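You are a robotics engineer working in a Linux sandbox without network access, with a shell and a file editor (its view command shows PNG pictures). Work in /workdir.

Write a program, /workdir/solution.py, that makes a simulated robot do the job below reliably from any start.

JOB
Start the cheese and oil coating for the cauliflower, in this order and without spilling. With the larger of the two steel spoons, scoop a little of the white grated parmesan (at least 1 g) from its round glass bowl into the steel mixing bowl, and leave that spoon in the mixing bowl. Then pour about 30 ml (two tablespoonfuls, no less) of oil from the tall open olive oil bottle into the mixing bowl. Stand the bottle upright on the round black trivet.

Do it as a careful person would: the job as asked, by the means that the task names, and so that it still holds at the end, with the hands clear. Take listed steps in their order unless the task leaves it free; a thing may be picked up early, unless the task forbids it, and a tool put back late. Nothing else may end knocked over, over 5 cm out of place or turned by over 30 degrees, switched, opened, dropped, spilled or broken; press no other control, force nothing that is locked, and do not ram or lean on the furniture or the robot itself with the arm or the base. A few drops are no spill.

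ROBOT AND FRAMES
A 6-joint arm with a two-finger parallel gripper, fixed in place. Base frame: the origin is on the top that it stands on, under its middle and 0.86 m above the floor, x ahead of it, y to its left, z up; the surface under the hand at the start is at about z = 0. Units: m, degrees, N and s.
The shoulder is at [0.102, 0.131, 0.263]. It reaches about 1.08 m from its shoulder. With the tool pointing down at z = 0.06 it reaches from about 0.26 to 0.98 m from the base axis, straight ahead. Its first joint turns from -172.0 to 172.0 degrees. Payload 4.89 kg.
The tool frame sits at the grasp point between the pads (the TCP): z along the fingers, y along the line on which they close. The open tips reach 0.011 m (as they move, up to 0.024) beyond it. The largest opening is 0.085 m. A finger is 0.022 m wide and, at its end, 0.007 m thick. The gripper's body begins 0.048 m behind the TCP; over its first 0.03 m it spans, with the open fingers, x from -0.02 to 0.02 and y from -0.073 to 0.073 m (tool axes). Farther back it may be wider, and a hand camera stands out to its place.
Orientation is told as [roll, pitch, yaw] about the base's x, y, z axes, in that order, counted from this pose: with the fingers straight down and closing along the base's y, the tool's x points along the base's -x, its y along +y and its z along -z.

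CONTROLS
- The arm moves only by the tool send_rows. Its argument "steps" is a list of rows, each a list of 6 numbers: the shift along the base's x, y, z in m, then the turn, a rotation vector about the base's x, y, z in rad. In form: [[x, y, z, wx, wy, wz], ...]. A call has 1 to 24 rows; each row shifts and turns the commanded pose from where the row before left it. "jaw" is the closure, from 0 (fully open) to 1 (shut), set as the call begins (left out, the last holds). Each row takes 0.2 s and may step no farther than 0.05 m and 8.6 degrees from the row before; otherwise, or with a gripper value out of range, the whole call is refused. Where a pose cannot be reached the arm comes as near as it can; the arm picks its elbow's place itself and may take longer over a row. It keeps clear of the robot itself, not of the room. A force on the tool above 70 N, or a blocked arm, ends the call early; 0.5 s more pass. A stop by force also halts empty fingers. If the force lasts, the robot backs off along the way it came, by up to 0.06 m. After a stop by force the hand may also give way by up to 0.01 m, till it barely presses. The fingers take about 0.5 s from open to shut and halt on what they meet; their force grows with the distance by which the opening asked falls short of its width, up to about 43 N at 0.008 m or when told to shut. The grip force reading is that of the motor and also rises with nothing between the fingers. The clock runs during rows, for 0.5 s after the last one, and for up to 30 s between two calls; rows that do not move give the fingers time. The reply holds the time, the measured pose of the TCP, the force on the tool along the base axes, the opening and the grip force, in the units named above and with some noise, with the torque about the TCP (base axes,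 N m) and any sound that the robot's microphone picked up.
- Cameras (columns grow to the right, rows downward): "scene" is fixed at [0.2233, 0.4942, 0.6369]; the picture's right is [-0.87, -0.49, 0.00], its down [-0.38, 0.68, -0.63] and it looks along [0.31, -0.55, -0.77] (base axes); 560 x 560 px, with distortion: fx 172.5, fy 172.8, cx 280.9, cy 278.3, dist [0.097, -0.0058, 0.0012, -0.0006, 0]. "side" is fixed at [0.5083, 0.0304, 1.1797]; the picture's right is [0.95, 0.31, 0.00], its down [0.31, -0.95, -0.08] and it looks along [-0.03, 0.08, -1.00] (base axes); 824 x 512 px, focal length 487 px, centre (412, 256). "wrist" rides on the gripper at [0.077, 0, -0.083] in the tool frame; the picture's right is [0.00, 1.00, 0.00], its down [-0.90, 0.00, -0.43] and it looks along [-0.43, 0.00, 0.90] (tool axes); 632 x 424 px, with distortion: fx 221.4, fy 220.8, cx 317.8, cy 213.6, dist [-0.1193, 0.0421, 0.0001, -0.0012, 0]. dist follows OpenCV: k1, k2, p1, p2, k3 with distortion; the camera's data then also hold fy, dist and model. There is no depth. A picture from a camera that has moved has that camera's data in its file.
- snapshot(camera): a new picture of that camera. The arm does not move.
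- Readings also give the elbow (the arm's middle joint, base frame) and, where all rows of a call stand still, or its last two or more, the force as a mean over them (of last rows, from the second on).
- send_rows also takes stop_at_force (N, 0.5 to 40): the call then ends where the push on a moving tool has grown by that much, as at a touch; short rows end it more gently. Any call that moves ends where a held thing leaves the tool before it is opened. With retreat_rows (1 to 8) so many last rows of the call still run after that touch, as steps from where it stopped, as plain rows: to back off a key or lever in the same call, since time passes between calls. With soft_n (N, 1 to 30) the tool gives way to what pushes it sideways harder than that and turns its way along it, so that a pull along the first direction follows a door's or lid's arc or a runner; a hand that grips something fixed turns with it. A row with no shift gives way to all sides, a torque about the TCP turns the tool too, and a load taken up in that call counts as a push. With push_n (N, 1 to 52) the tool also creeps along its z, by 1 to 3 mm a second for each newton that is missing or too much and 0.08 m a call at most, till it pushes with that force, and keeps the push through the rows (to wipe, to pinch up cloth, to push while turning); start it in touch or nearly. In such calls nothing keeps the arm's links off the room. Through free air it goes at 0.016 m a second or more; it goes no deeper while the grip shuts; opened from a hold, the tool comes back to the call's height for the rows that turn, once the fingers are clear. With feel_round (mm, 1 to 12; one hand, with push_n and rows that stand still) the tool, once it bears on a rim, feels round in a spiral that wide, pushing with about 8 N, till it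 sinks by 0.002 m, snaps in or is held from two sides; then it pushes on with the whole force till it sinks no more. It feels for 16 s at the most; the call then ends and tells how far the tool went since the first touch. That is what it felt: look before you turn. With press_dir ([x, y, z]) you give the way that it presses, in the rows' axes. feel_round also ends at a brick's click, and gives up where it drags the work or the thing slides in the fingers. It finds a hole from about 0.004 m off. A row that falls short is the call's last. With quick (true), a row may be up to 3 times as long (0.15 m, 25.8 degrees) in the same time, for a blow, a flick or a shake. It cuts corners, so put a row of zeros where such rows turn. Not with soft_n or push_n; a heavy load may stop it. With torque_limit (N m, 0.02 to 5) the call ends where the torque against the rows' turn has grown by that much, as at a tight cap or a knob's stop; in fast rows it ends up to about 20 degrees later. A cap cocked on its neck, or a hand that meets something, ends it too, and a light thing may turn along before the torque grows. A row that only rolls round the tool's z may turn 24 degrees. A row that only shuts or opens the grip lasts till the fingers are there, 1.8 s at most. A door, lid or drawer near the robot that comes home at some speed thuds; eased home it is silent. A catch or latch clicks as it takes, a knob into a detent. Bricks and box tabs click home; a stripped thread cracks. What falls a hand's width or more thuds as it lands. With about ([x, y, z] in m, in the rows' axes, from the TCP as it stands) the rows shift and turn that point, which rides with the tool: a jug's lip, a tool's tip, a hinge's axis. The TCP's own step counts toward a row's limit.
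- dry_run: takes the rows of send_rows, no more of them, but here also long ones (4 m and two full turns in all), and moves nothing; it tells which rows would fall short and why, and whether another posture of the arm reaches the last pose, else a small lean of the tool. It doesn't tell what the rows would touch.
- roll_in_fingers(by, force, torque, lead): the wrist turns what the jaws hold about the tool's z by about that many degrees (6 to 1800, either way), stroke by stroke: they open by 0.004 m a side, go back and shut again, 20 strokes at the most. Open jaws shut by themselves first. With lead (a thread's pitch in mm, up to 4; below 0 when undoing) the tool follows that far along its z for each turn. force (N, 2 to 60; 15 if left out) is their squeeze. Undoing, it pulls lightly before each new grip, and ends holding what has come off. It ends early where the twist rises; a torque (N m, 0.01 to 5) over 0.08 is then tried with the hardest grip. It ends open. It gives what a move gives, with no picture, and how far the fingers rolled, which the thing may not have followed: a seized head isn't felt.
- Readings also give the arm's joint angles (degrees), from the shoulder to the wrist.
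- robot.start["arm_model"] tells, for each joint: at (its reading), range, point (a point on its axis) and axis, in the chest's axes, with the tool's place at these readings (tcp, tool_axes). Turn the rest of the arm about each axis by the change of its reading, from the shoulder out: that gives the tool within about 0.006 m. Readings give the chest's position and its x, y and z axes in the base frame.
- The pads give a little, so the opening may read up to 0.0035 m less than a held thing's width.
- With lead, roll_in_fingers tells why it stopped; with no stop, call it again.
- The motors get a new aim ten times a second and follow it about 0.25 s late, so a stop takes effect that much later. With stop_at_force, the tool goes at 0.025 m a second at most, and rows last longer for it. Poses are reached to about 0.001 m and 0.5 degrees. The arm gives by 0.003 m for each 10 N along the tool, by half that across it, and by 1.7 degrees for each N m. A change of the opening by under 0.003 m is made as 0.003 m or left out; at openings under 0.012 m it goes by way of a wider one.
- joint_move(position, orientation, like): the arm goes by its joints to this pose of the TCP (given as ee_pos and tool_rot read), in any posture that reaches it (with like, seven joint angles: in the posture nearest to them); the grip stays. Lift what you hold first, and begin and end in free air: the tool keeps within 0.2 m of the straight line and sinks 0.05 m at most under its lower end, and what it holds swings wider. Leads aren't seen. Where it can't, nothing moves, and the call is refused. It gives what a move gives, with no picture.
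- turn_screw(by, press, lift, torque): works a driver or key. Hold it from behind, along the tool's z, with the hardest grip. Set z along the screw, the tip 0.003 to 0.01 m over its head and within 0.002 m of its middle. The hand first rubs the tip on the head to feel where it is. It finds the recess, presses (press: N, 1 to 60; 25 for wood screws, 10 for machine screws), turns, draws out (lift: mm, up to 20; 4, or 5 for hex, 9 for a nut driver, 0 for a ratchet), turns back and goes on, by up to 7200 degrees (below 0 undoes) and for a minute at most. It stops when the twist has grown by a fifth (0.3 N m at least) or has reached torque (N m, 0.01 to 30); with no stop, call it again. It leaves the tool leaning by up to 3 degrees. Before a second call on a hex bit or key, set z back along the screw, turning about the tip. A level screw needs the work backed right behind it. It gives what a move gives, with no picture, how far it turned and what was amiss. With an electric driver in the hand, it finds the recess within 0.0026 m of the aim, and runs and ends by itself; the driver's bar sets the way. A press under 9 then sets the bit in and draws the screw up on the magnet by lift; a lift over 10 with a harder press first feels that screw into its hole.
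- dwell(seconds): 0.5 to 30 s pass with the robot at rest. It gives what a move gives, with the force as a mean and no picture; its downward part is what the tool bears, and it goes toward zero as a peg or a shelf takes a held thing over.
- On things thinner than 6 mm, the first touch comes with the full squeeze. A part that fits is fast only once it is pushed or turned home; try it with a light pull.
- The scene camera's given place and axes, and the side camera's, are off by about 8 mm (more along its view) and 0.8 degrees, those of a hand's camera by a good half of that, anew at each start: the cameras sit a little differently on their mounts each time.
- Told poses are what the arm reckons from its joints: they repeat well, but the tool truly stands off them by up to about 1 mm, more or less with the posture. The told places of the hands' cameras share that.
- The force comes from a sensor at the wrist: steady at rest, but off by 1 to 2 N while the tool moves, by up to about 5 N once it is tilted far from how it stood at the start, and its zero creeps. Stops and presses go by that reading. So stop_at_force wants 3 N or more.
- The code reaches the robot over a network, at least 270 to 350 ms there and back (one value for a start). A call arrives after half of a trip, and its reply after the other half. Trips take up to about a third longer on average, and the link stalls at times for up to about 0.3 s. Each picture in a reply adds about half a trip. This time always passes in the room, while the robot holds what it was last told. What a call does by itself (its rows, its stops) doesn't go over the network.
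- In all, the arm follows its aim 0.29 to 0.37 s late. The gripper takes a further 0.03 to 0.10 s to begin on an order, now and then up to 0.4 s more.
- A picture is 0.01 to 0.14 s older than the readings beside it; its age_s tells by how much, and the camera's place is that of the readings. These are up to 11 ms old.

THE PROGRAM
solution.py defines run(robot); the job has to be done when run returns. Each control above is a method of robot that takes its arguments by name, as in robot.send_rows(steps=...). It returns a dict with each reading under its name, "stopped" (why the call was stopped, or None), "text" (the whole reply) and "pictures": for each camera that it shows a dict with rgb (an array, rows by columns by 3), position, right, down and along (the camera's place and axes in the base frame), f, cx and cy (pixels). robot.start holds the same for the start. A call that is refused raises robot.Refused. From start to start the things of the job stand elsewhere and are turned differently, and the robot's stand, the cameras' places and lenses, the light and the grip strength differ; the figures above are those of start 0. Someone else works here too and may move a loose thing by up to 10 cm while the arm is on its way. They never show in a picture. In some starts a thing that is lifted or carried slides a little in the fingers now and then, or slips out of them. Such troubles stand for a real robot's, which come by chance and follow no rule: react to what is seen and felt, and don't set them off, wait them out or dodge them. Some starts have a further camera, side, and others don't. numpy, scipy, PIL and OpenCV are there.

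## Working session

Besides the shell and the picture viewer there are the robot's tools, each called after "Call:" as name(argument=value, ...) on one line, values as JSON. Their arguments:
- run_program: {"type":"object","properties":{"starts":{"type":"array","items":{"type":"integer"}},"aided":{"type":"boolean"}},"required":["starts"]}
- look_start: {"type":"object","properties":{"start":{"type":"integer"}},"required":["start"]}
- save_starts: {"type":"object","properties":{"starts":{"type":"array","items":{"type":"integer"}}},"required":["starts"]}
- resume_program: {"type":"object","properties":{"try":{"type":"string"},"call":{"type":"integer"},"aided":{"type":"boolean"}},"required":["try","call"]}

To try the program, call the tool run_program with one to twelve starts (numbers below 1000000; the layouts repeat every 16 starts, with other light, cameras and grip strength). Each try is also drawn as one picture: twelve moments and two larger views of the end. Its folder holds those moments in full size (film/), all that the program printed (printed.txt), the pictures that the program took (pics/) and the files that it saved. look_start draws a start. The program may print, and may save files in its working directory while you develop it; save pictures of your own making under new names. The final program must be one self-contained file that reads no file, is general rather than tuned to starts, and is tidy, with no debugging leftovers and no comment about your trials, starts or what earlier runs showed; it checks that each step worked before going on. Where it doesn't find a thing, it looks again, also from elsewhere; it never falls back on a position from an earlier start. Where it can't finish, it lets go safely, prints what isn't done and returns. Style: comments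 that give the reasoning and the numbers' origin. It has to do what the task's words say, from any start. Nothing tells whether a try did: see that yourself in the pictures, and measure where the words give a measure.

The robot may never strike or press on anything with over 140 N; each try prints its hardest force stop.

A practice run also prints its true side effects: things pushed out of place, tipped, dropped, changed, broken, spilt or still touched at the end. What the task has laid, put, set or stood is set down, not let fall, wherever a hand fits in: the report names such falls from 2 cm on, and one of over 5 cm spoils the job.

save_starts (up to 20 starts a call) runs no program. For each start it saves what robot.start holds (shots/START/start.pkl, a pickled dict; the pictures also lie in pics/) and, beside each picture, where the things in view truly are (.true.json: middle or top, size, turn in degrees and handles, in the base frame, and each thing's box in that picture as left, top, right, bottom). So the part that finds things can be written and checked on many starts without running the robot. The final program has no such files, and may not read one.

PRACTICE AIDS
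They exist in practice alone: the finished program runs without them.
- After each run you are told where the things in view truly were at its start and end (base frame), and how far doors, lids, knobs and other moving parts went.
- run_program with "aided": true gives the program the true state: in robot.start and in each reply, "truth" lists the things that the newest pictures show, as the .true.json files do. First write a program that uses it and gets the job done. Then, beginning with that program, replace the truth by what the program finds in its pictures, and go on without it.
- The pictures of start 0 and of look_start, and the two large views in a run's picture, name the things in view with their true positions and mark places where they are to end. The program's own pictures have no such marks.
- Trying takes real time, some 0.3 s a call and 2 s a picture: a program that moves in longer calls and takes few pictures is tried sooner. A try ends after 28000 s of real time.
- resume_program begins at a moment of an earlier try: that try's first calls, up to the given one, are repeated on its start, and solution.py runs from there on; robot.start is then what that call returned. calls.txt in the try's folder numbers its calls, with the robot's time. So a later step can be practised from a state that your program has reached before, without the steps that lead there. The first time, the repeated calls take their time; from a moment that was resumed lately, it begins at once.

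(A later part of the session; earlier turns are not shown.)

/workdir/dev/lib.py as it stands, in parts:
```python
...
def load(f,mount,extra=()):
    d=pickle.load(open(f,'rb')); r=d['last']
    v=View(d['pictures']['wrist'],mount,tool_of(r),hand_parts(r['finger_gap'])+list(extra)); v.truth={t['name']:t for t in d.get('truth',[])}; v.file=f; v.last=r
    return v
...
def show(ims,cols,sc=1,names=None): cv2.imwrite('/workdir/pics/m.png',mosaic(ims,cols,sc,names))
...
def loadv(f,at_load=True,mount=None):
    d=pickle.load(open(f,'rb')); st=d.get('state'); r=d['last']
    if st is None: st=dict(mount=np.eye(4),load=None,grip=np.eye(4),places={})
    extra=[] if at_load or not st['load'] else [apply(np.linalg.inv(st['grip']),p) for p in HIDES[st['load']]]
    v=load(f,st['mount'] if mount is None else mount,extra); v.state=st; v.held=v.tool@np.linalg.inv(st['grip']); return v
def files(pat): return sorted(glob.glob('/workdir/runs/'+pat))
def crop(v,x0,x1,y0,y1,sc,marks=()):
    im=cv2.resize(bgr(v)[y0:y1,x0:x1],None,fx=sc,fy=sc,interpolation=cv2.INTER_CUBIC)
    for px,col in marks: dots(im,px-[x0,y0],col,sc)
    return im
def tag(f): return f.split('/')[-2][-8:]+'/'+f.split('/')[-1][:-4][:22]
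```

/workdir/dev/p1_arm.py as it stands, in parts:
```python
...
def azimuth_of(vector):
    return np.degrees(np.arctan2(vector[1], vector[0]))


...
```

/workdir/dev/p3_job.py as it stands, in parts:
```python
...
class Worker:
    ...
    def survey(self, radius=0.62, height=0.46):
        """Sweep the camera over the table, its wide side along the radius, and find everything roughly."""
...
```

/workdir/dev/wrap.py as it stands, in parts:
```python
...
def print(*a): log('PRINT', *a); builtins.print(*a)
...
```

```bash
cd /workdir; cat dev/e8.py; for s in 0 64 80; do echo == $s; grep -E "^rows|^truth|spoon" runs/011_start$s/log.txt | cut -c1-175 | head -50; done
```

```text
def run(robot):
    a = Arm(robot); tr = truth(robot.start)
    V = [(-0.033, 15, 1.0), (-0.02, 6, 1.0), (-0.02, 6, 0.93), (0.0, 8, 1.0)]
    k = int(os.getcwd().split('start')[-1]) // 16
    sp0 = np.array(tr['spoon']['centre']) * [1, 1, 0]
    for s, b, jaw in V[k % 4:] + V[:k % 4]:
        tr = truth(a.rep)
        sp = np.array(tr['spoon']['centre']) * [1, 1, 0]; yaw = tr['spoon']['yaw']
        R = down(yaw + 180, -b)
        tips = sp + s * hd(yaw) + UP * (0.0005 + 0.011 * np.sin(np.radians(b)))
        T = pose(tips - 0.024 * R[:, 2], R)
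        a.move(pose(T[:3, 3] + 0.03 * UP, R), jaw=0.62); a.move(T, v=0.008)
        a.rows([a.cmd] * 3, jaw=jaw)
        out = []
        c0 = (inv(a.T) @ np.r_[truth(a.rep)['spoon']['centre'], 1])[:3]
        def log(tag):
            t = truth(a.rep)['spoon']; c = (inv(a.T) @ np.r_[t['centre'], 1])[:3] - c0
            out.append('%s %d,%d,%d t%d g%.1f' % (tag, *np.round(c * 1000), t['tilt'], a.rep['finger_gap'] * 1000))
            return a.rep['finger_gap'] > 0.002
        log('shut F%d' % a.rep['gripper_force'])
        U = pose(T[:3, 3] + 0.1 * UP, R)
        for tag, P, v, w in (('up', pose(T[:3, 3] + 0.03 * UP, R), 0.005, 3), ('up2', U, 0.015, 3), ('rest', U, 0.005, 3), ('tilt', pose(U[:3, 3] + 0.06 * UP, R @ rot([0, 1, 0], -50)), 0.02, 6), ('back', U, 0.02, 6),
                             ('side', pose(U[:3, 3] + [0, 0.2, 0], R), 0.04, 6), ('back', U, 0.04, 6)):
            a.move(P, v=v, w=w)
            if not log(tag): break
        else:
            a.move(pose(T[:3, 3] + 0.004 * UP, R), v=0.01)
        a.rows([a.cmd] * 3, jaw=0.62)
        a.move(pose(a.cmd[:3, 3] + 0.03 * UP, R))
        print('@', s, b, jaw, ' | '.join(out))
== 0
rows 10 t 2.9 err [-0.1067 -0.2207 -0.6292] [ 0.17  0.14 -0.05] q [-15.4  40.8   0.   93.1 120.5  96.9 -27.5] F [0.2, -1.5, -0.7] gap 0.0327 0.1 None 
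rows 4 t 4.7 err [-0.1067 -0.0207 -0.4292] [ 0.09  0.02 -0.03] q [-15.3  43.6   0.   93.6 123.9  97.  -27.5] F [0.0, -0.8, -0.7] gap 0.0327 0.1 None 
rows 3 t 6.4 err [-0.1067 -0.0207 -0.4292] [ 0.12 -0.08 -0.03] q [-15.3  43.6   0.   93.6 124.   96.9 -27.5] F [0.2, -0.8, -0.5] gap 0.0106 42.9 None 
rows 6 t 8.6 err [-0.6067  0.1793 -0.3292] [ 0.12 -0.08 -0.03] q [-15.3  40.7   0.   93.3 120.8  96.9 -27.5] F [0.2, -1.3, -1.9] gap 0.0106 42.8 None 
rows 5 t 10.7 err [-0.5067  0.2793 -0.4292] [ 0.12 -0.08 -0.03] q [-15.3  34.6   0.   91.3 112.7  96.9 -27.5] F [0.7, -1.4, -1.7] gap 0.0106 42.9 None 
rows 1 t 11.8 err [-0.5067  0.2793 -0.4292] [ 0.12 -0.08 -0.03] q [-15.3  34.6   0.   91.3 112.7  96.9 -27.5] F [0.6, -1.4, -1.5] gap 0.0106 42.9 None 
rows 9 t 14.6 err [-0.8067  0.5793  0.5708] [0.06 0.12 0.36] q [-26.9  20.7   0.  124.5 173.3  68.2 -34.7] F [1.0, 2.1, 0.7] gap 0.0103 42.3 None 
rows 9 t 17.4 err [-0.6067  0.3793 -0.2292] [ 0.14 -0.17 -0.13] q [-15.4  34.5   0.   91.4 112.8  96.9 -27.4] F [1.1, -1.1, -0.7] gap 0.0103 42.5 None 
rows 5 t 19.3 err [-0.2067  0.2793 -0.2292] [ 0.04 -0.19 -0.1 ] q [  1.8  36.3   0.   87.9 109.6  92.8 -10.7] F [-0.2, -1.5, -1.1] gap 0.0103 42.7 None 
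rows 5 t 21.3 err [-0.3067 -0.1207 -0.5292] [ 0.26 -0.25 -0.15] q [-15.4  34.6   0.   91.3 112.8  96.8 -27.5] F [0.6, -0.8, -1.4] gap 0.0103 43.1 None 
rows 10 t 24.3 err [-0.0067  0.2793  0.2708] [ 0.12 -0.08 -0.23] q [-15.3  43.2   0.   93.5 123.4  96.9 -27.4] F [0.7, -1.1, 0.5] gap 0.0103 42.2 None 
rows 3 t 26.1 err [-0.0067  0.2793  0.1708] [ 0.12 -0.08 -0.23] q [-15.3  43.2   0.   93.6 123.5  96.9 -27.4] F [0.4, -1.4, -0.1] gap 0.0327 0.1 None 
rows 1 t 27.2 err [-0.4067  0.2793 -0.4292] [ 0.12 -0.08 -0.13] q [-15.4  40.3   0.   93.3 120.4  96.9 -27.4] F [-0.2, -1.7, -1.3] gap 0.0327 0.0 None 
rows 2 t 28.6 err [ 0.1682 -0.0634  0.3817] [ 0.05  0.22 -0.21] q [-17.5  36.8   0.  102.6 134.   93.  -30.2] F [0.7, -0.7, -0.4] gap 0.0327 0.1 None 
rows 4 t 30.4 err [-0.0318  0.1366 -0.6183] [ 0.05  0.22 -0.21] q [-17.5  40.1   0.  102.8 137.5  93.  -30.2] F [-0.2, -0.9, -0.3] gap 0.0327 0.1 None 
rows 3 t 32.1 err [-0.0318  0.1366 -0.5183] [ 0.05  0.22 -0.11] q [-17.5  40.1   0.  102.8 137.5  93.1 -30.2] F [-0.2, -0.5, 0.6] gap 0.0095 43.0 None 
rows 6 t 34.3 err [-0.1318  0.4366 -0.2183] [ 0.05  0.22 -0.21] q [-17.5  36.8   0.  102.6 134.1  93.  -30.2] F [-0.5, -0.2, -1.5] gap 0.0095 42.7 None 
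rows 5 t 36.4 err [-0.4318 -0.1634 -0.4183] [ 0.05  0.22 -0.21] q [-17.5  30.    0.  100.7 125.4  93.  -30.2] F [0.2, -0.3, -0.9] gap 0.0095 42.8 None 
rows 1 t 37.6 err [-0.4318 -0.0634 -0.5183] [ 0.05  0.22 -0.21] q [-17.5  30.    0.  100.7 125.4  93.  -30.2] F [0.2, -0.4, -1.2] gap 0.0095 42.9 None 
rows 9 t 40.3 err [-0.2318  0.5366 -0.5183] [ 0.05  0.11 -0.13] q [-30.4  23.2   0.  130.6 188.8  61.6 -34.1] F [1.0, 3.1, 1.3] gap 0.0095 42.7 None 
rows 9 t 43.2 err [-0.7318  0.5366  0.5817] [-0.07 -0.12 -0.09] q [-17.5  29.8   0.  101.1 125.8  93.1 -30.3] F [0.4, -0.1, -0.5] gap 0.0095 42.9 None 
rows 5 t 45.2 err [-0.5318  0.8366 -0.7183] [-0.19 -0.04 -0.08] q [  1.1  31.4   0.   98.3 123.8  91.4 -11.7] F [-0.3, -0.4, -0.4] gap 0.0095 42.9 None 
rows 5 t 47.2 err [-0.0318  0.1366 -0.2183] [-0.1  -0.02 -0.09] q [-17.5  29.9   0.  100.9 125.7  93.1 -30.2] F [0.1, -0.5, -0.8] gap 0.0095 41.9 None 
rows 10 t 50.2 err [ 0.0682  0.0366 -0.0183] [-0.24  0.15 -0.08] q [-17.4  39.6   0.  102.9 137.3  93.3 -30.2] F [-0.1, -0.6, 0.5] gap 0.0095 42.2 None 
rows 3 t 52.0 err [-0.0318  0.0366 -0.1183] [-0.07 -0.12 -0.09] q [-17.5  39.5   0.  103.2 137.7  93.1 -30.3] F [0.3, -0.4, 0.0] gap 0.0327 0.0 None 
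rows 1 t 53.1 err [-0.2318  0.4366 -0.6183] [-0.05 -0.22 -0.09] q [-17.5  36.3   0.  103.  134.3  93.1 -30.3] F [-0.3, -0.7, -0.8] gap 0.0327 0.1 None 
rows 1 t 54.3 err [-0.5168  0.1202 -0.4183] [-0.08 -0.12  0.01] q [-17.5  36.8   0.  102.7 134.5  93.  -29.3] F [0.2, -1.2, 0.2] gap 0.0327 0.0 None 
rows 4 t 56.1 err [-0.3168 -0.0798 -0.2183] [-0.08 -0.12 -0.09] q [-17.4  40.1   0.  103.  138.   93.  -29.3] F [0.2, -0.9, -0.3] gap 0.0327 0.2 None 
rows 3 t 57.8 err [-0.3168  0.0202 -0.4183] [-0.08 -0.12  0.01] q [-17.5  40.1   0.  103.  138.1  93.  -29.3] F [0.0, -1.0, -0.3] gap 0.0095 12.5 None 
rows 6 t 60.0 err [-0.5168  0.0202 -0.1183] [-0.06 -0.22 -0.09] q [-17.5  36.8   0.  102.8 134.6  93.  -29.3] F [0.5, -0.4, -1.0] gap 0.0095 13.2 None 
rows 5 t 62.0 err [-0.6168 -0.1798  0.1817] [-0.06 -0.22 -0.09] q [-17.5  29.9   0.  100.9 125.8  93.  -29.3] F [0.4, -0.9, -0.4] gap 0.0095 12.6 None 
rows 1 t 63.2 err [-0.6168 -0.1798 -0.1183] [-0.06 -0.22 -0.09] q [-17.5  29.9   0.  100.9 125.8  93.  -29.3] F [0.1, -0.8, -0.6] gap 0.0095 12.3 None 
rows 9 t 66.0 err [-0.5168  0.2202  0.3817] [0.05 0.11 0.17] q [-30.1  23.2   0.  130.6 189.2  62.2 -33.2] F [0.6, 2.3, 1.6] gap 0.0095 11.6 None 
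rows 9 t 68.8 err [0.0832 0.1202 0.6817] [ 0.06 -0.29  0.2 ] q [-17.5  29.9   0.  100.9 125.8  92.8 -29.6] F [0.5, 0.1, 0.1] gap 0.0053 0.0 stopped in row 9: the held thing le
rows 5 t 70.8 err [-0.0168  0.0202  0.4817] [ 0.02 -0.1   0.2 ] q [  1.   31.4   0.   98.  123.6  91.2 -11.1] F [0.3, -1.2, 0.0] gap 0.0053 0.1 None 
rows 5 t 72.8 err [-0.4168  0.1202  0.2817] [ 0.31 -0.04  0.17] q [-17.6  29.9   0.  100.8 125.4  92.7 -29.6] F [0.4, -0.3, -0.1] gap 0.0053 0.0 None 
rows 10 t 75.8 err [0.5832 0.0202 6.3817] [0.08 0.12 0.19] q [-17.4  39.1   0.  102.5 136.2  93.  -29.5] F [-3.0, -1.5, 14.9] gap 0.0065 2.4 None 
rows 3 t 78.5 err [ 1.5832 -0.5798  7.4817] [-0.02  0.1   0.2 ] q [-17.4  39.    0.  102.4 136.1  93.1 -29.5] F [0.8, -0.5, -0.6] gap 0.0323 0.1 None 
rows 1 t 79.7 err [-0.9168  0.2202  0.1817] [-0.02  0.1   0.2 ] q [-17.4  36.4   0.  102.5 133.6  93.  -29.5] F [0.2, -0.5, -1.1] gap 0.0323 0.2 None 
rows 1 t 80.9 err [-0.2263  0.2355  0.3027] [ 0.05 -0.19 -0.2 ] q [-15.8  36.8   0.  102.1 132.3  94.  -30.4] F [0.6, -0.9, -0.6] gap 0.0323 0.1 None 
rows 4 t 82.7 err [-0.2263 -0.0645  0.5027] [ 0.05 -0.19 -0.2 ] q [-15.8  40.    0.  102.4 135.7  93.9 -30.4] F [-0.1, -0.8, 0.0] gap 0.0323 0.1 None 
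rows 3 t 84.4 err [-0.3263  0.0355  0.4027] [ 0.05 -0.19 -0.2 ] q [-15.8  40.    0.  102.5 135.7  93.9 -30.3] F [0.0, -0.7, 0.5] gap 0.0076 43.4 None 
rows 6 t 86.6 err [-0.5263  0.3355 -0.2973] [ 0.05 -0.19 -0.2 ] q [-15.8  36.8   0.  102.2 132.4  93.9 -30.4] F [0.4, -0.5, -1.6] gap 0.0076 42.1 None 
rows 5 t 88.6 err [-0.4263  0.2355  0.7027] [-0.22  0.05 -0.17] q [-15.7  30.1   0.  100.  123.2  94.2 -30.2] F [0.5, -1.0, -1.0] gap 0.0076 42.4 None 
rows 1 t 89.8 err [-0.4263  0.2355  0.3027] [-0.22  0.05 -0.17] q [-15.7  30.2   0.  100.  123.2  94.2 -30.2] F [0.3, -1.0, -1.3] gap 0.0076 42.5 None 
rows 9 t 92.6 err [-0.9263 -0.1645  0.4027] [ 0.12 -0.17  0.17] q [-29.1  21.6   0.  130.5 185.1  62.  -35.8] F [1.0, 2.7, 1.6] gap 0.0076 42.0 None 
rows 9 t 95.4 err [-0.3263  0.0355 -0.0973] [-0.   0.  -0.1] q [-15.8  30.2   0.  100.1 123.4  94.1 -30.5] F [-0.6, -1.3, -0.3] gap 0.0076 42.5 None 
rows 5 t 97.5 err [-0.4263  0.2355  0.2027] [ 0.03 -0.1  -0.1 ] q [  2.6  32.1   0.   96.4 120.7  91.7 -12.2] F [0.1, -0.6, -0.8] gap 0.0076 42.6 None 
rows 5 t 99.4 err [ 0.1737 -0.2645 -0.1973] [ 0.03 -0.1  -0.1 ] q [-15.8  30.2   0.  100.  123.4  94.  -30.5] F [0.1, 0.4, -1.2] gap 0.0076 43.3 None 
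rows 10 t 102.4 err [-0.2263  0.3355  0.4027] [ 0.03 -0.1  -0.1 ] q [-15.8  39.6   0.  102.4 135.2  94.  -30.4] F [0.2, -0.8, -0.5] gap 0.0076 42.7 None 
== 64
rows 9 t 2.6 err [-0.2067 -0.1207 -0.6292] [-0.33  0.13 -0.02] q [-15.2  40.8   0.   93.1 120.6  97.3 -27.3] F [0.3, 1.2, 0.1] gap 0.0319 0.0 None 
rows 4 t 4.5 err [ 0.0933 -0.4207 -0.6292] [-0.19 -0.04 -0.05] q [-15.3  43.7   0.   93.5 123.9  97.2 -27.4] F [0.3, 0.9, -0.1] gap 0.0319 0.0 None 
rows 3 t 6.2 err [ 0.4933 -0.2207  0.4708] [-0.17 -0.14 -0.05] q [-15.3  43.6   0.   93.5 124.   97.1 -27.4] F [0.7, 1.8, 2.4] gap 0.0109 33.8 None 
rows 6 t 8.3 err [ 0.0933 -0.3207 -0.1292] [-0.17 -0.14 -0.05] q [-15.3  40.7   0.   93.2 120.8  97.1 -27.4] F [0.3, 0.7, -1.1] gap 0.0109 34.4 None 
rows 5 t 10.3 err [-0.0067 -0.3207 -0.2292] [-0.17 -0.14 -0.05] q [-15.3  34.7   0.   91.2 112.7  97.1 -27.4] F [1.0, 1.0, -0.5] gap 0.0109 34.0 None 
rows 1 t 11.4 err [-0.0067 -0.3207 -0.4292] [-0.17 -0.14 -0.05] q [-15.3  34.7   0.   91.2 112.7  97.2 -27.4] F [0.7, 0.9, -0.5] gap 0.0109 34.4 None 
rows 9 t 14.2 err [-0.5067  0.0793  0.9708] [-0.16 -0.04  0.39] q [-26.9  20.7   0.  124.5 173.5  68.4 -34.8] F [-0.9, 0.7, -0.5] gap 0.0112 0.0 None 
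rows 9 t 15.0 err [-0.5067 -0.4207 58.4708] [ 10.95 -47.56   0.34] q [-26.6  20.8   0.  124.  172.1  69.2 -34.8] F [-0.8, 0.6, 0.3] gap 0.0 27.8 stopped in row 1: the held thi
rows 3 t 16.8 err [0.  0.1 0.2] [-0.08 -0.02 -0.06] q [-26.6  20.7   0.  123.9 172.   69.3 -34.8] F [-0.7, 0.5, 0.2] gap 0.0319 0.0 None 
rows 7 t 19.1 err [-0.1  0.   0.5] [ 0.16 -0.27  0.27] q [-15.4  28.4   0.   86.4 101.8  96.9 -27.8] F [0.4, 0.2, -0.1] gap 0.0319 0.1 None 
rows 5 t 21.2 err [0.1049 0.7051 0.3817] [-0.14  0.18  0.01] q [-13.   46.1   0.   83.8 124.3  92.6 -23.9] F [-0.3, 0.5, 0.6] gap 0.0319 0.0 None 
rows 4 t 22.9 err [0.0049 0.0051 0.2817] [-0.1  -0.02  0.01] q [-13.1  48.8   0.   84.2 127.5  92.5 -23.9] F [0.0, 0.0, 0.3] gap 0.0319 0.1 None 
rows 3 t 24.9 err [-0.0951  0.0051 -0.0183] [-0.1  -0.02  0.01] q [-13.1  48.8   0.   84.2 127.6  92.5 -23.9] F [0.2, 0.2, 0.2] gap 0.0095 33.9 None 
rows 6 t 27.3 err [-0.1951  0.0051 -0.0183] [-0.08 -0.12  0.01] q [-13.1  46.    0.   84.  124.7  92.5 -24. ] F [0.4, 0.0, -0.7] gap 0.0095 33.6 None 
rows 5 t 29.2 err [-0.1951  0.7051  0.2817] [-0.08 -0.12  0.01] q [-13.1  40.4   0.   82.1 117.1  92.5 -23.9] F [0.7, 0.4, -0.7] gap 0.0095 33.9 None 
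rows 1 t 30.4 err [0.0049 0.6051 0.0817] [-0.08 -0.12  0.01] q [-13.1  40.4   0.   82.1 117.2  92.5 -23.9] F [0.6, 0.5, -0.6] gap 0.0095 33.9 None 
rows 9 t 33.1 err [0.0049 0.3051 0.2817] [ 0.16 -0.07 -0.16] q [-21.8  31.6   0.  115.2 186.   67.9 -24.6] F [-1.8, 0.6, -0.7] gap 0.0095 33.7 None 
rows 9 t 36.0 err [-0.0951  0.3051  0.3817] [-0.02  0.1  -0.  ] q [-13.1  40.4   0.   82.  116.9  92.5 -24. ] F [0.8, 1.0, -0.1] gap 0.0095 33.8 None 
rows 5 t 37.9 err [ 0.3049  1.1051 -0.2183] [-0.1  -0.02  0.01] q [  3.   42.8   0.   77.7 114.6  90.9  -8. ] F [-0.1, 0.1, 0.2] gap 0.0095 33.7 None 
rows 5 t 39.9 err [0.2049 0.2051 0.3817] [ 0.02 -0.1   0.  ] q [-13.1  40.5   0.   82.  117.   92.4 -24.1] F [0.5, 0.7, -0.7] gap 0.0092 34.2 None 
rows 10 t 42.9 err [ 0.4049  0.3051 -0.0183] [ 0.02 -0.1   0.  ] q [-13.1  48.4   0.   84.2 127.2  92.4 -24. ] F [0.1, 0.7, -1.1] gap 0.0092 33.7 None 
rows 3 t 44.7 err [0.4049 0.3051 0.0817] [ 0.02 -0.1   0.  ] q [-13.1  48.4   0.   84.2 127.2  92.4 -24. ] F [-0.1, 0.7, -0.5] gap 0.0328 0.0 None 
rows 1 t 45.9 err [-0.0951  0.3051  0.1817] [ 0.02 -0.1   0.  ] q [-13.1  45.7   0.   84.  124.3  92.4 -24. ] F [0.6, -0.5, -0.4] gap 0.0328 0.1 None 
rows 1 t 47.0 err [ 0.5599  0.4547 -0.5183] [0.1  0.02 0.09] q [-13.3  46.3   0.   83.5 124.5  92.7 -27.3] F [0.5, 0.4, 0.0] gap 0.0328 0.0 None 
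rows 4 t 48.8 err [ 0.3599  0.4547 -0.1183] [ 0.1   0.02 -0.01] q [-13.3  49.    0.   83.8 127.4  92.7 -27.2] F [-0.1, 0.8, 0.0] gap 0.0328 0.0 None 
rows 3 t 50.5 err [0.4599 0.3547 0.0817] [ 0. -0.  0.] q [-13.3  49.    0.   83.8 127.4  92.7 -27.2] F [-0.1, 0.8, 0.1] gap 0.0095 24.3 None 
rows 6 t 52.7 err [0.3599 0.4547 0.6817] [ 0.02 -0.1   0.  ] q [-13.3  46.2   0.   83.6 124.5  92.7 -27.2] F [0.3, 0.7, -0.4] gap 0.0095 24.4 None 
rows 5 t 54.7 err [0.0599 0.4547 0.3817] [ 0.02 -0.1   0.  ] q [-13.3  40.6   0.   81.8 117.1  92.7 -27.2] F [-0.1, 0.3, -1.2] gap 0.0095 24.0 None 
rows 1 t 55.8 err [0.0599 0.4547 0.0817] [ 0.1   0.02 -0.01] q [-13.3  40.6   0.   81.7 117.   92.7 -27.2] F [-0.1, 0.1, -0.8] gap 0.0095 24.2 None 
rows 9 t 58.6 err [-0.2401  0.6547  0.3817] [-0.05 -0.11 -0.17] q [-22.8  31.7   0.  114.6 184.3  65.5 -28.2] F [-1.9, -0.2, -0.6] gap 0.0095 24.9 None 
rows 9 t 61.4 err [-0.5401  0.6547  0.3817] [ 0.02 -0.1   0.1 ] q [-13.3  40.5   0.   81.9 117.1  92.7 -27.2] F [0.1, 0.1, -0.3] gap 0.0095 23.5 None 
rows 5 t 63.5 err [ 0.0599  0.6547 -0.3183] [-0.07 -0.12  0.11] q [  2.7  42.8   0.   77.7 114.7  91.2 -11.3] F [0.0, -0.1, -0.6] gap 0.0095 23.6 None 
rows 5 t 65.4 err [ 0.1599 -0.3453  0.0817] [ 0.15 -0.17  0.09] q [-13.4  40.6   0.   81.8 117.2  92.5 -27.4] F [0.2, 1.3, -0.7] gap 0.0095 23.7 None 
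rows 10 t 68.4 err [ 0.0599  0.3547 -0.1183] [ 0.02 -0.1   0.1 ] q [-13.3  48.6   0.   83.9 127.3  92.7 -27.2] F [0.3, -0.1, 0.2] gap 0.0095 24.0 None 
rows 3 t 70.1 err [0.1599 0.3547 0.0817] [ 0.02 -0.1   0.1 ] q [-13.3  48.6   0.   84.  127.3  92.7 -27.2] F [0.0, 0.0, 0.4] gap 0.0319 0.1 None 
rows 1 t 71.3 err [-0.3401  0.3547 -0.2183] [ 0.05 -0.19  0.1 ] q [-13.3  45.8   0.   83.8 124.4  92.7 -27.2] F [0.1, 0.6, -0.6] gap 0.0319 0.0 None 
rows 1 t 72.5 err [0.1212 0.3627 0.1027] [ 0.14 -0.18 -0.11] q [-13.4  44.8   0.   86.  123.7  93.1 -24.1] F [0.2, 0.9, 0.1] gap 0.0319 0.0 None 
rows 4 t 74.3 err [0.4212 0.0627 0.3027] [ 0.14 -0.18 -0.11] q [-13.4  47.6   0.   86.2 126.6  93.2 -24.2] F [-0.3, 0.8, 0.5] gap 0.0319 0.2 None 
rows 3 t 76.4 err [0.4212 0.0627 0.3027] [ 0.14 -0.18 -0.11] q [-13.4  47.6   0.   86.3 126.7  93.2 -24.1] F [-0.4, 0.6, 0.7] gap 0.0076 33.5 None 
rows 6 t 78.7 err [-0.1788  0.1627 -0.2973] [ 0.14 -0.18 -0.11] q [-13.4  44.9   0.   86.  123.8  93.2 -24.2] F [0.4, 0.1, -0.7] gap 0.0076 33.5 None 
rows 5 t 80.6 err [0.2212 0.5627 0.6027] [ 0.14 -0.18 -0.11] q [-13.4  39.1   0.   84.  116.   93.2 -24.1] F [-0.2, -0.1, -1.1] gap 0.0076 33.8 None 
rows 1 t 81.8 err [0.3212 0.6627 0.4027] [ 0.14 -0.18 -0.11] q [-13.4  39.1   0.   84.  116.   93.2 -24.1] F [-0.2, 0.1, -1.1] gap 0.0076 33.8 None 
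rows 9 t 84.6 err [0.4212 0.3627 0.4027] [ 0.22  0.04 -0.2 ] q [-22.4  29.3   0.  117.3 183.6  68.4 -25.8] F [-1.3, -0.1, -0.8] gap 0.0076 34.0 None 
rows 9 t 87.4 err [0.3212 0.4627 0.2027] [-0.02  0.1   0.  ] q [-13.3  39.3   0.   83.7 115.7  93.3 -24.1] F [-0.2, 0.8, -0.5] gap 0.0076 34.2 None 
rows 5 t 89.4 err [0.1212 0.6627 0.1027] [-0.1  -0.02 -0.09] q [  2.9  41.5   0.   79.6 113.2  91.2  -8. ] F [0.3, 0.2, -1.0] gap 0.0076 33.5 None 
rows 5 t 91.4 err [ 0.5212 -0.1373 -0.2973] [-0.   0.  -0.1] q [-13.4  39.2   0.   83.9 115.9  93.2 -24.2] F [0.0, 1.1, -0.9] gap 0.0076 33.8 None 
rows 10 t 94.3 err [0.0212 0.5627 0.0027] [-0.   0.  -0.1] q [-13.3  47.3   0.   86.1 126.2  93.3 -24.1] F [0.5, 0.5, -0.6] gap 0.0076 33.9 None 
rows 3 t 96.1 err [-0.0788  0.5627 -0.0973] [-0.   0.  -0.1] q [-13.3  47.3   0.   86.2 126.2  93.3 -24.1] F [0.6, 0.3, -0.1] gap 0.0319 0.1 None 
rows 1 t 97.2 err [-0.2788  0.5627  0.5027] [-0.08 -0.12 -0.09] q [-13.3  44.4   0.   85.9 123.2  93.3 -24.1] F [0.3, 0.2, -0.7] gap 0.0319 0.1 None 
== 80
rows 15 t 3.8 err [-0.7318 -0.3634  0.3817] [ 0.07  0.12 -0.01] q [-17.8  36.3   0.  103.5 134.6  93.  -30.7] F [-0.1, 0.0, 0.1] gap 0.0328 0.0 None 
rows 4 t 5.7 err [-0.8318 -0.4634  0.4817] [0. 0. 0.] q [-17.8  39.6   0.  103.9 138.3  93.1 -30.6] F [-0.3, 0.1, 0.4] gap 0.0328 0.0 None 
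rows 3 t 7.7 err [-0.8318 -0.4634  0.6817] [0. 0. 0.] q [-17.8  39.6   0.  103.9 138.3  93.1 -30.6] F [-0.1, -0.3, 0.7] gap 0.0096 24.2 None 
rows 6 t 9.8 err [-0.6318 -0.1634  0.4817] [0. 0. 0.] q [-17.8  36.3   0.  103.6 134.8  93.  -30.6] F [-0.4, 0.4, -1.1] gap 0.0096 24.1 None 
rows 5 t 11.8 err [-1.1318 -0.2634  0.3817] [0. 0. 0.] q [-17.8  29.3   0.  101.7 126.   93.  -30.6] F [0.1, 0.3, -0.9] gap 0.0096 23.8 None 
rows 1 t 13.0 err [-1.0318 -0.2634  0.1817] [ 0.02 -0.1   0.  ] q [-17.8  29.4   0.  101.7 126.   93.  -30.6] F [0.0, 0.1, -0.9] gap 0.0096 23.8 None 
rows 9 t 15.7 err [-0.5318 -0.3634  0.3817] [0.03 0.21 0.07] q [-30.9  22.5   0.  131.2 188.2  61.2 -34.9] F [0.0, 0.3, -1.6] gap 0.0096 23.2 None 
rows 9 t 18.5 err [-1.1318  0.3366  0.8817] [ 0.02 -0.1   0.3 ] q [-17.7  29.3   0.  101.8 126.   93.1 -30.8] F [0.2, -0.2, -0.3] gap 0.0096 24.4 None 
rows 5 t 20.5 err [-1.1318  0.0366  0.1817] [-0.07 -0.12  0.21] q [  0.9  30.7   0.   99.2 124.2  91.3 -12.2] F [-0.2, 0.1, -0.6] gap 0.0096 23.3 None 
rows 5 t 22.5 err [-0.5318 -0.4634  0.2817] [ 0.05 -0.19  0.3 ] q [-17.8  29.4   0.  101.8 126.1  93.  -30.9] F [-0.3, 0.3, -0.9] gap 0.0096 23.0 None 
rows 10 t 25.4 err [-1.2318 -0.0634  0.4817] [ 0.02 -0.1   0.2 ] q [-17.8  39.1   0.  104.1 138.1  93.  -30.9] F [-0.5, 0.0, 0.0] gap 0.0096 24.6 None 
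rows 3 t 27.2 err [-1.2318 -0.0634  0.5817] [ 0.02 -0.1   0.3 ] q [-17.8  39.    0.  104.1 138.1  93.  -30.9] F [-0.3, 0.1, 0.1] gap 0.032 0.0 None 
rows 1 t 28.4 err [-1.2318 -0.0634  0.2817] [ 0.05 -0.19  0.3 ] q [-17.8  35.8   0.  103.8 134.6  93.  -30.9] F [0.0, 0.0, -0.7] gap 0.032 0.1 None 
rows 1 t 29.6 err [-0.1318 -0.1634  0.3817] [ 0.02 -0.1   0.3 ] q [-17.8  36.3   0.  103.6 134.9  93.1 -31. ] F [-0.1, 0.1, 0.0] gap 0.032 0.1 None 
rows 4 t 31.4 err [-0.6318 -0.1634  0.4817] [ 0.02 -0.1   0.3 ] q [-17.8  39.6   0.  104.  138.5  93.1 -31. ] F [0.2, 0.0, 0.4] gap 0.032 0.0 None 
rows 3 t 33.1 err [-0.6318 -0.0634  0.2817] [ 0.02 -0.1   0.3 ] q [-17.8  39.6   0.  104.  138.5  93.1 -31. ] F [0.4, 0.1, 0.6] gap 0.0096 15.8 None 
rows 6 t 35.4 err [-1.0318  0.1366  0.1817] [ 0.05 -0.19  0.3 ] q [-17.8  36.3   0.  103.7 135.   93.  -31. ] F [-0.1, -0.1, -0.6] gap 0.0096 16.0 None 
rows 5 t 37.3 err [-0.5318  0.1366  0.2817] [ 0.05 -0.19  0.3 ] q [-17.8  29.4   0.  101.8 126.2  93.  -31. ] F [0.1, -0.1, -1.0] gap 0.0096 15.8 None 
rows 1 t 38.5 err [-0.4318  0.0366  0.1817] [ 0.05 -0.19  0.3 ] q [-17.8  29.4   0.  101.8 126.2  93.  -31. ] F [0.3, -0.2, -0.6] gap 0.0096 16.1 None 
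rows 9 t 40.5 err [ -0.9318  -0.3634 -24.4183] [-5.12 20.88  0.03] q [-24.7  20.8   0.  120.8 159.7  76.6 -35.8] F [-0.1, 0.1, -1.4] gap 0.0052 0.1 stopped in row 6: the held 
rows 5 t 42.5 err [0.1682 0.4366 0.7817] [0.07 0.12 0.19] q [-17.8  29.5   0.  101.4 125.6  93.  -30.8] F [0.2, 0.2, 0.1] gap 0.0052 0.1 None 
rows 5 t 44.5 err [-0.4318  0.6366 -0.0183] [-0.05  0.19  0.1 ] q [  0.9  30.9   0.   98.9 123.8  91.3 -12.2] F [-0.1, -0.3, 0.1] gap 0.0052 0.1 None 
rows 5 t 46.5 err [ 0.1682 -0.0634  0.0817] [0.29 0.07 0.17] q [-17.9  29.6   0.  101.4 125.7  92.9 -30.9] F [-0.1, -0.1, 0.0] gap 0.0052 0.0 None 
rows 10 t 49.5 err [ 0.9682 -1.7634  9.2817] [-0.34  0.13  0.13] q [-17.8  38.4   0.  103.3 136.6  93.5 -30.7] F [-4.5, -3.5, 22.1] gap 0.0064 2.5 None 
rows 3 t 51.8 err [ 1.1682 -1.5634  9.2817] [-0.46  0.2   0.14] q [-17.7  38.4   0.  103.3 136.5  93.5 -30.7] F [-0.1, -0.2, 0.0] gap 0.032 0.0 None 
rows 1 t 53.0 err [0.2682 0.0366 0.1817] [0.1  0.02 0.09] q [-17.8  36.    0.  103.3 134.1  93.  -30.8] F [0.1, 0.1, -0.5] gap 0.032 0.0 None 
rows 1 t 54.2 err [ 0.201  -0.0225  0.1027] [-0.05  0.3   0.1 ] q [-17.1  38.4   0.   98.8 129.7  93.7 -25.9] F [-0.4, -0.1, 0.3] gap 0.032 0.0 None 
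rows 4 t 56.0 err [0.101  0.2775 0.2027] [-0.05  0.3   0.1 ] q [-17.1  41.5   0.   99.2 133.2  93.6 -25.9] F [0.0, -0.2, 0.2] gap 0.032 0.0 None 
rows 3 t 57.7 err [0.201  0.2775 0.3027] [-0.05  0.3   0.1 ] q [-17.1  41.5   0.   99.2 133.2  93.6 -25.9] F [-0.1, -0.1, 0.3] gap 0.0076 23.8 None 
rows 6 t 59.7 err [-0.099   0.1775 -0.0973] [-0.05  0.3   0.1 ] q [-17.1  38.4   0.   98.9 129.8  93.6 -25.9] F [0.1, -0.1, -0.4] gap 0.0 19.1 stopped in row 6: the held thing
rows 3 t 61.5 err [ 0.1  0.  -0.1] [0. 0. 0.] q [-17.1  38.4   0.   98.9 129.8  93.6 -25.9] F [0.2, -0.2, -0.2] gap 0.032 0.2 None 
rows 1 t 62.7 err [ 0.  -0.1 -0.2] [-0.02  0.1   0.1 ] q [-17.1  35.4   0.   98.4 126.6  93.6 -25.9] F [0.0, 0.0, -0.1] gap 0.032 0.0 None 
rows 2 t 64.0 err [-0.7969  0.6013 -0.1292] [ 0.08  0.21 -0.13] q [-14.8  44.7   0.   85.  115.5  95.2 -20. ] F [-0.1, -0.4, 0.5] gap 0.032 0.0 None 
rows 4 t 65.8 err [ 0.2031  0.3013 -0.2292] [ 0.09  0.11 -0.13] q [-14.8  47.4   0.   85.4 118.6  95.2 -20.1] F [-0.3, 0.0, 0.3] gap 0.032 0.1 None 
rows 3 t 67.6 err [ 0.3031  0.2013 -0.0292] [ 0.09  0.11 -0.13] q [-14.8  47.4   0.   85.4 118.6  95.2 -20.1] F [0.2, -0.5, 0.9] gap 0.0108 23.8 None 
rows 6 t 69.8 err [ 0.2031  0.3013 -0.3292] [ 0.1   0.01 -0.13] q [-14.8  44.7   0.   85.1 115.7  95.2 -20.1] F [-0.2, -0.1, -0.8] gap 0.0108 23.8 None 
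rows 5 t 71.7 err [-0.0969  0.1013 -0.4292] [ 0.1   0.01 -0.13] q [-14.8  39.1   0.   83.  108.   95.2 -20.1] F [-0.3, 0.1, -0.7] gap 0.0108 23.9 None 
rows 1 t 72.9 err [-0.0969  0.1013 -0.7292] [ 0.1   0.01 -0.13] q [-14.8  39.1   0.   83.  108.1  95.2 -20.1] F [-0.1, -0.1, -0.9] gap 0.0108 23.7 None 
rows 9 t 75.7 err [-0.1969  0.0013  0.5708] [ 0.23  0.12 -0.13] q [-23.   24.7   0.  119.  175.   73.8 -24.2] F [0.2, -0.2, -1.6] gap 0.0104 23.9 None 
rows 9 t 78.4 err [-0.0969  0.3013 -0.1292] [ 0.2  -0.08 -0.15] q [-14.9  39.1   0.   83.  108.1  95.  -20.1] F [0.0, -0.4, -0.1] gap 0.0104 24.1 None 
rows 5 t 80.6 err [-0.1969  0.5013  0.1708] [ 0.02 -0.2  -0.1 ] q [  1.4  40.6   0.   79.9 105.8  91.2  -4.3] F [-0.1, -0.5, -0.5] gap 0.0104 23.9 None 
rows 5 t 82.5 err [ 0.4031 -0.3987 -0.0292] [ 0.02 -0.2  -0.1 ] q [-14.8  39.    0.   83.1 108.3  95.2 -20.1] F [0.1, -0.3, -0.4] gap 0.0104 24.4 None 
rows 10 t 85.5 err [-0.0969  0.4013  0.2708] [ 0.  -0.  -0.1] q [-14.8  46.9   0.   85.5 118.4  95.3 -20. ] F [0.1, -0.4, 0.5] gap 0.0104 24.2 None 
rows 3 t 87.3 err [-0.0969  0.4013  0.2708] [ 0.01 -0.1  -0.1 ] q [-14.8  46.9   0.   85.5 118.4  95.2 -20. ] F [-0.1, 0.0, 0.4] gap 0.0328 0.2 None 
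rows 1 t 88.5 err [-0.4969  0.4013  0.1708] [ 0.02 -0.2  -0.1 ] q [-14.8  44.2   0.   85.2 115.5  95.2 -20. ] F [0.1, -0.2, -0.3] gap 0.0328 0.1 None 
```

```bash
cd /workdir/dev; python3 -c "
import pickle,numpy as np
L=pickle.load(open('layouts.pkl','rb'))
for n,t in L[0].items(): print(n,t['centre'],t['size'])
"; grep -n "def viewpoint" -A8 *.py | head -14
```

```text
spoon [0.585, -0.069, 0.009] [0.189, 0.039, 0.018]
parmesan bowl [0.193, 0.34, 0.022] [0.106, 0.106, 0.044]
small mixing bowl [0.368, -0.121, 0.039] [0.161, 0.159, 0.078]
olive oil bottle [0.847, 0.051, 0.144] [0.062, 0.062, 0.288]
trivet [0.66, 0.19, 0.009] [0.18, 0.18, 0.018]
seasoning dish [0.468, 0.132, 0.012] [0.06, 0.06, 0.025]Traceback (most recent call last):
  File "<string>", line 4, in <module>
    for n,t in L[0].items(): print(n,t['centre'],t['size'])
                                                 ~^^^^^^^^
KeyError: 'size'
```

```bash
cd /workdir/dev
python3 - <<'E'
from lib import *
for f in files('012_start100/v*survey.pkl'):
    v=loadv(f); T=v.tool; print(np.round(T[:3,3],3),'r %.2f az %.0f'%(np.hypot(*T[:2,3]),azimuth_of(T[:3,3])),'z',np.round(T[:3,2],2),'x',np.round(T[:3,0],2),np.round(v.last['joint angles']))
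ims=[];names=[]
for f in files('014_start1*/v*gauge_spoon*.pkl')+files('014_start1*/v*_pick_spoon*.pkl'):
    v=loadv(f); ims.append(crop(v,240,400,20,250,1.4)); names.append(tag(f)[5:])
show(ims,7,1,names)
E
```

```text
[ 0.171 -0.47   0.48 ] r 0.50 az -70 z [ 0.02 -0.04 -1.  ] x [-0.34  0.94 -0.05] [-93.  -5.   0.  90.  88.  89. -24.]
[ 0.426 -0.383  0.435] r 0.57 az -42 z [ 0.16 -0.15 -0.98] x [-0.72  0.66 -0.22] [-63.  -4.   0.  99. 107.  86. -20.]
[ 0.425 -0.106  0.498] r 0.44 az -14 z [ 0.01 -0.01 -1.  ] x [-0.97  0.24 -0.01] [-37. -18.   0.  98.  80.  90. -23.]
[0.556 0.139 0.435] r 0.57 az 14 z [ 0.21  0.05 -0.98] x [-0.95 -0.23 -0.21] [ -1.  -6.   0. 101. 107.  87. -15.]
[0.322 0.291 0.454] r 0.43 az 42 z [-0.02 -0.02 -1.  ] x [-0.74 -0.67  0.03] [ 28. -16.   0. 102.  84.  90. -14.]
[0.146 0.403 0.43 ] r 0.43 az 70 z [-0.03 -0.09 -1.  ] x [-0.34 -0.93  0.1 ] [ 60. -11.   0. 101.  85.  91. -10.]
```

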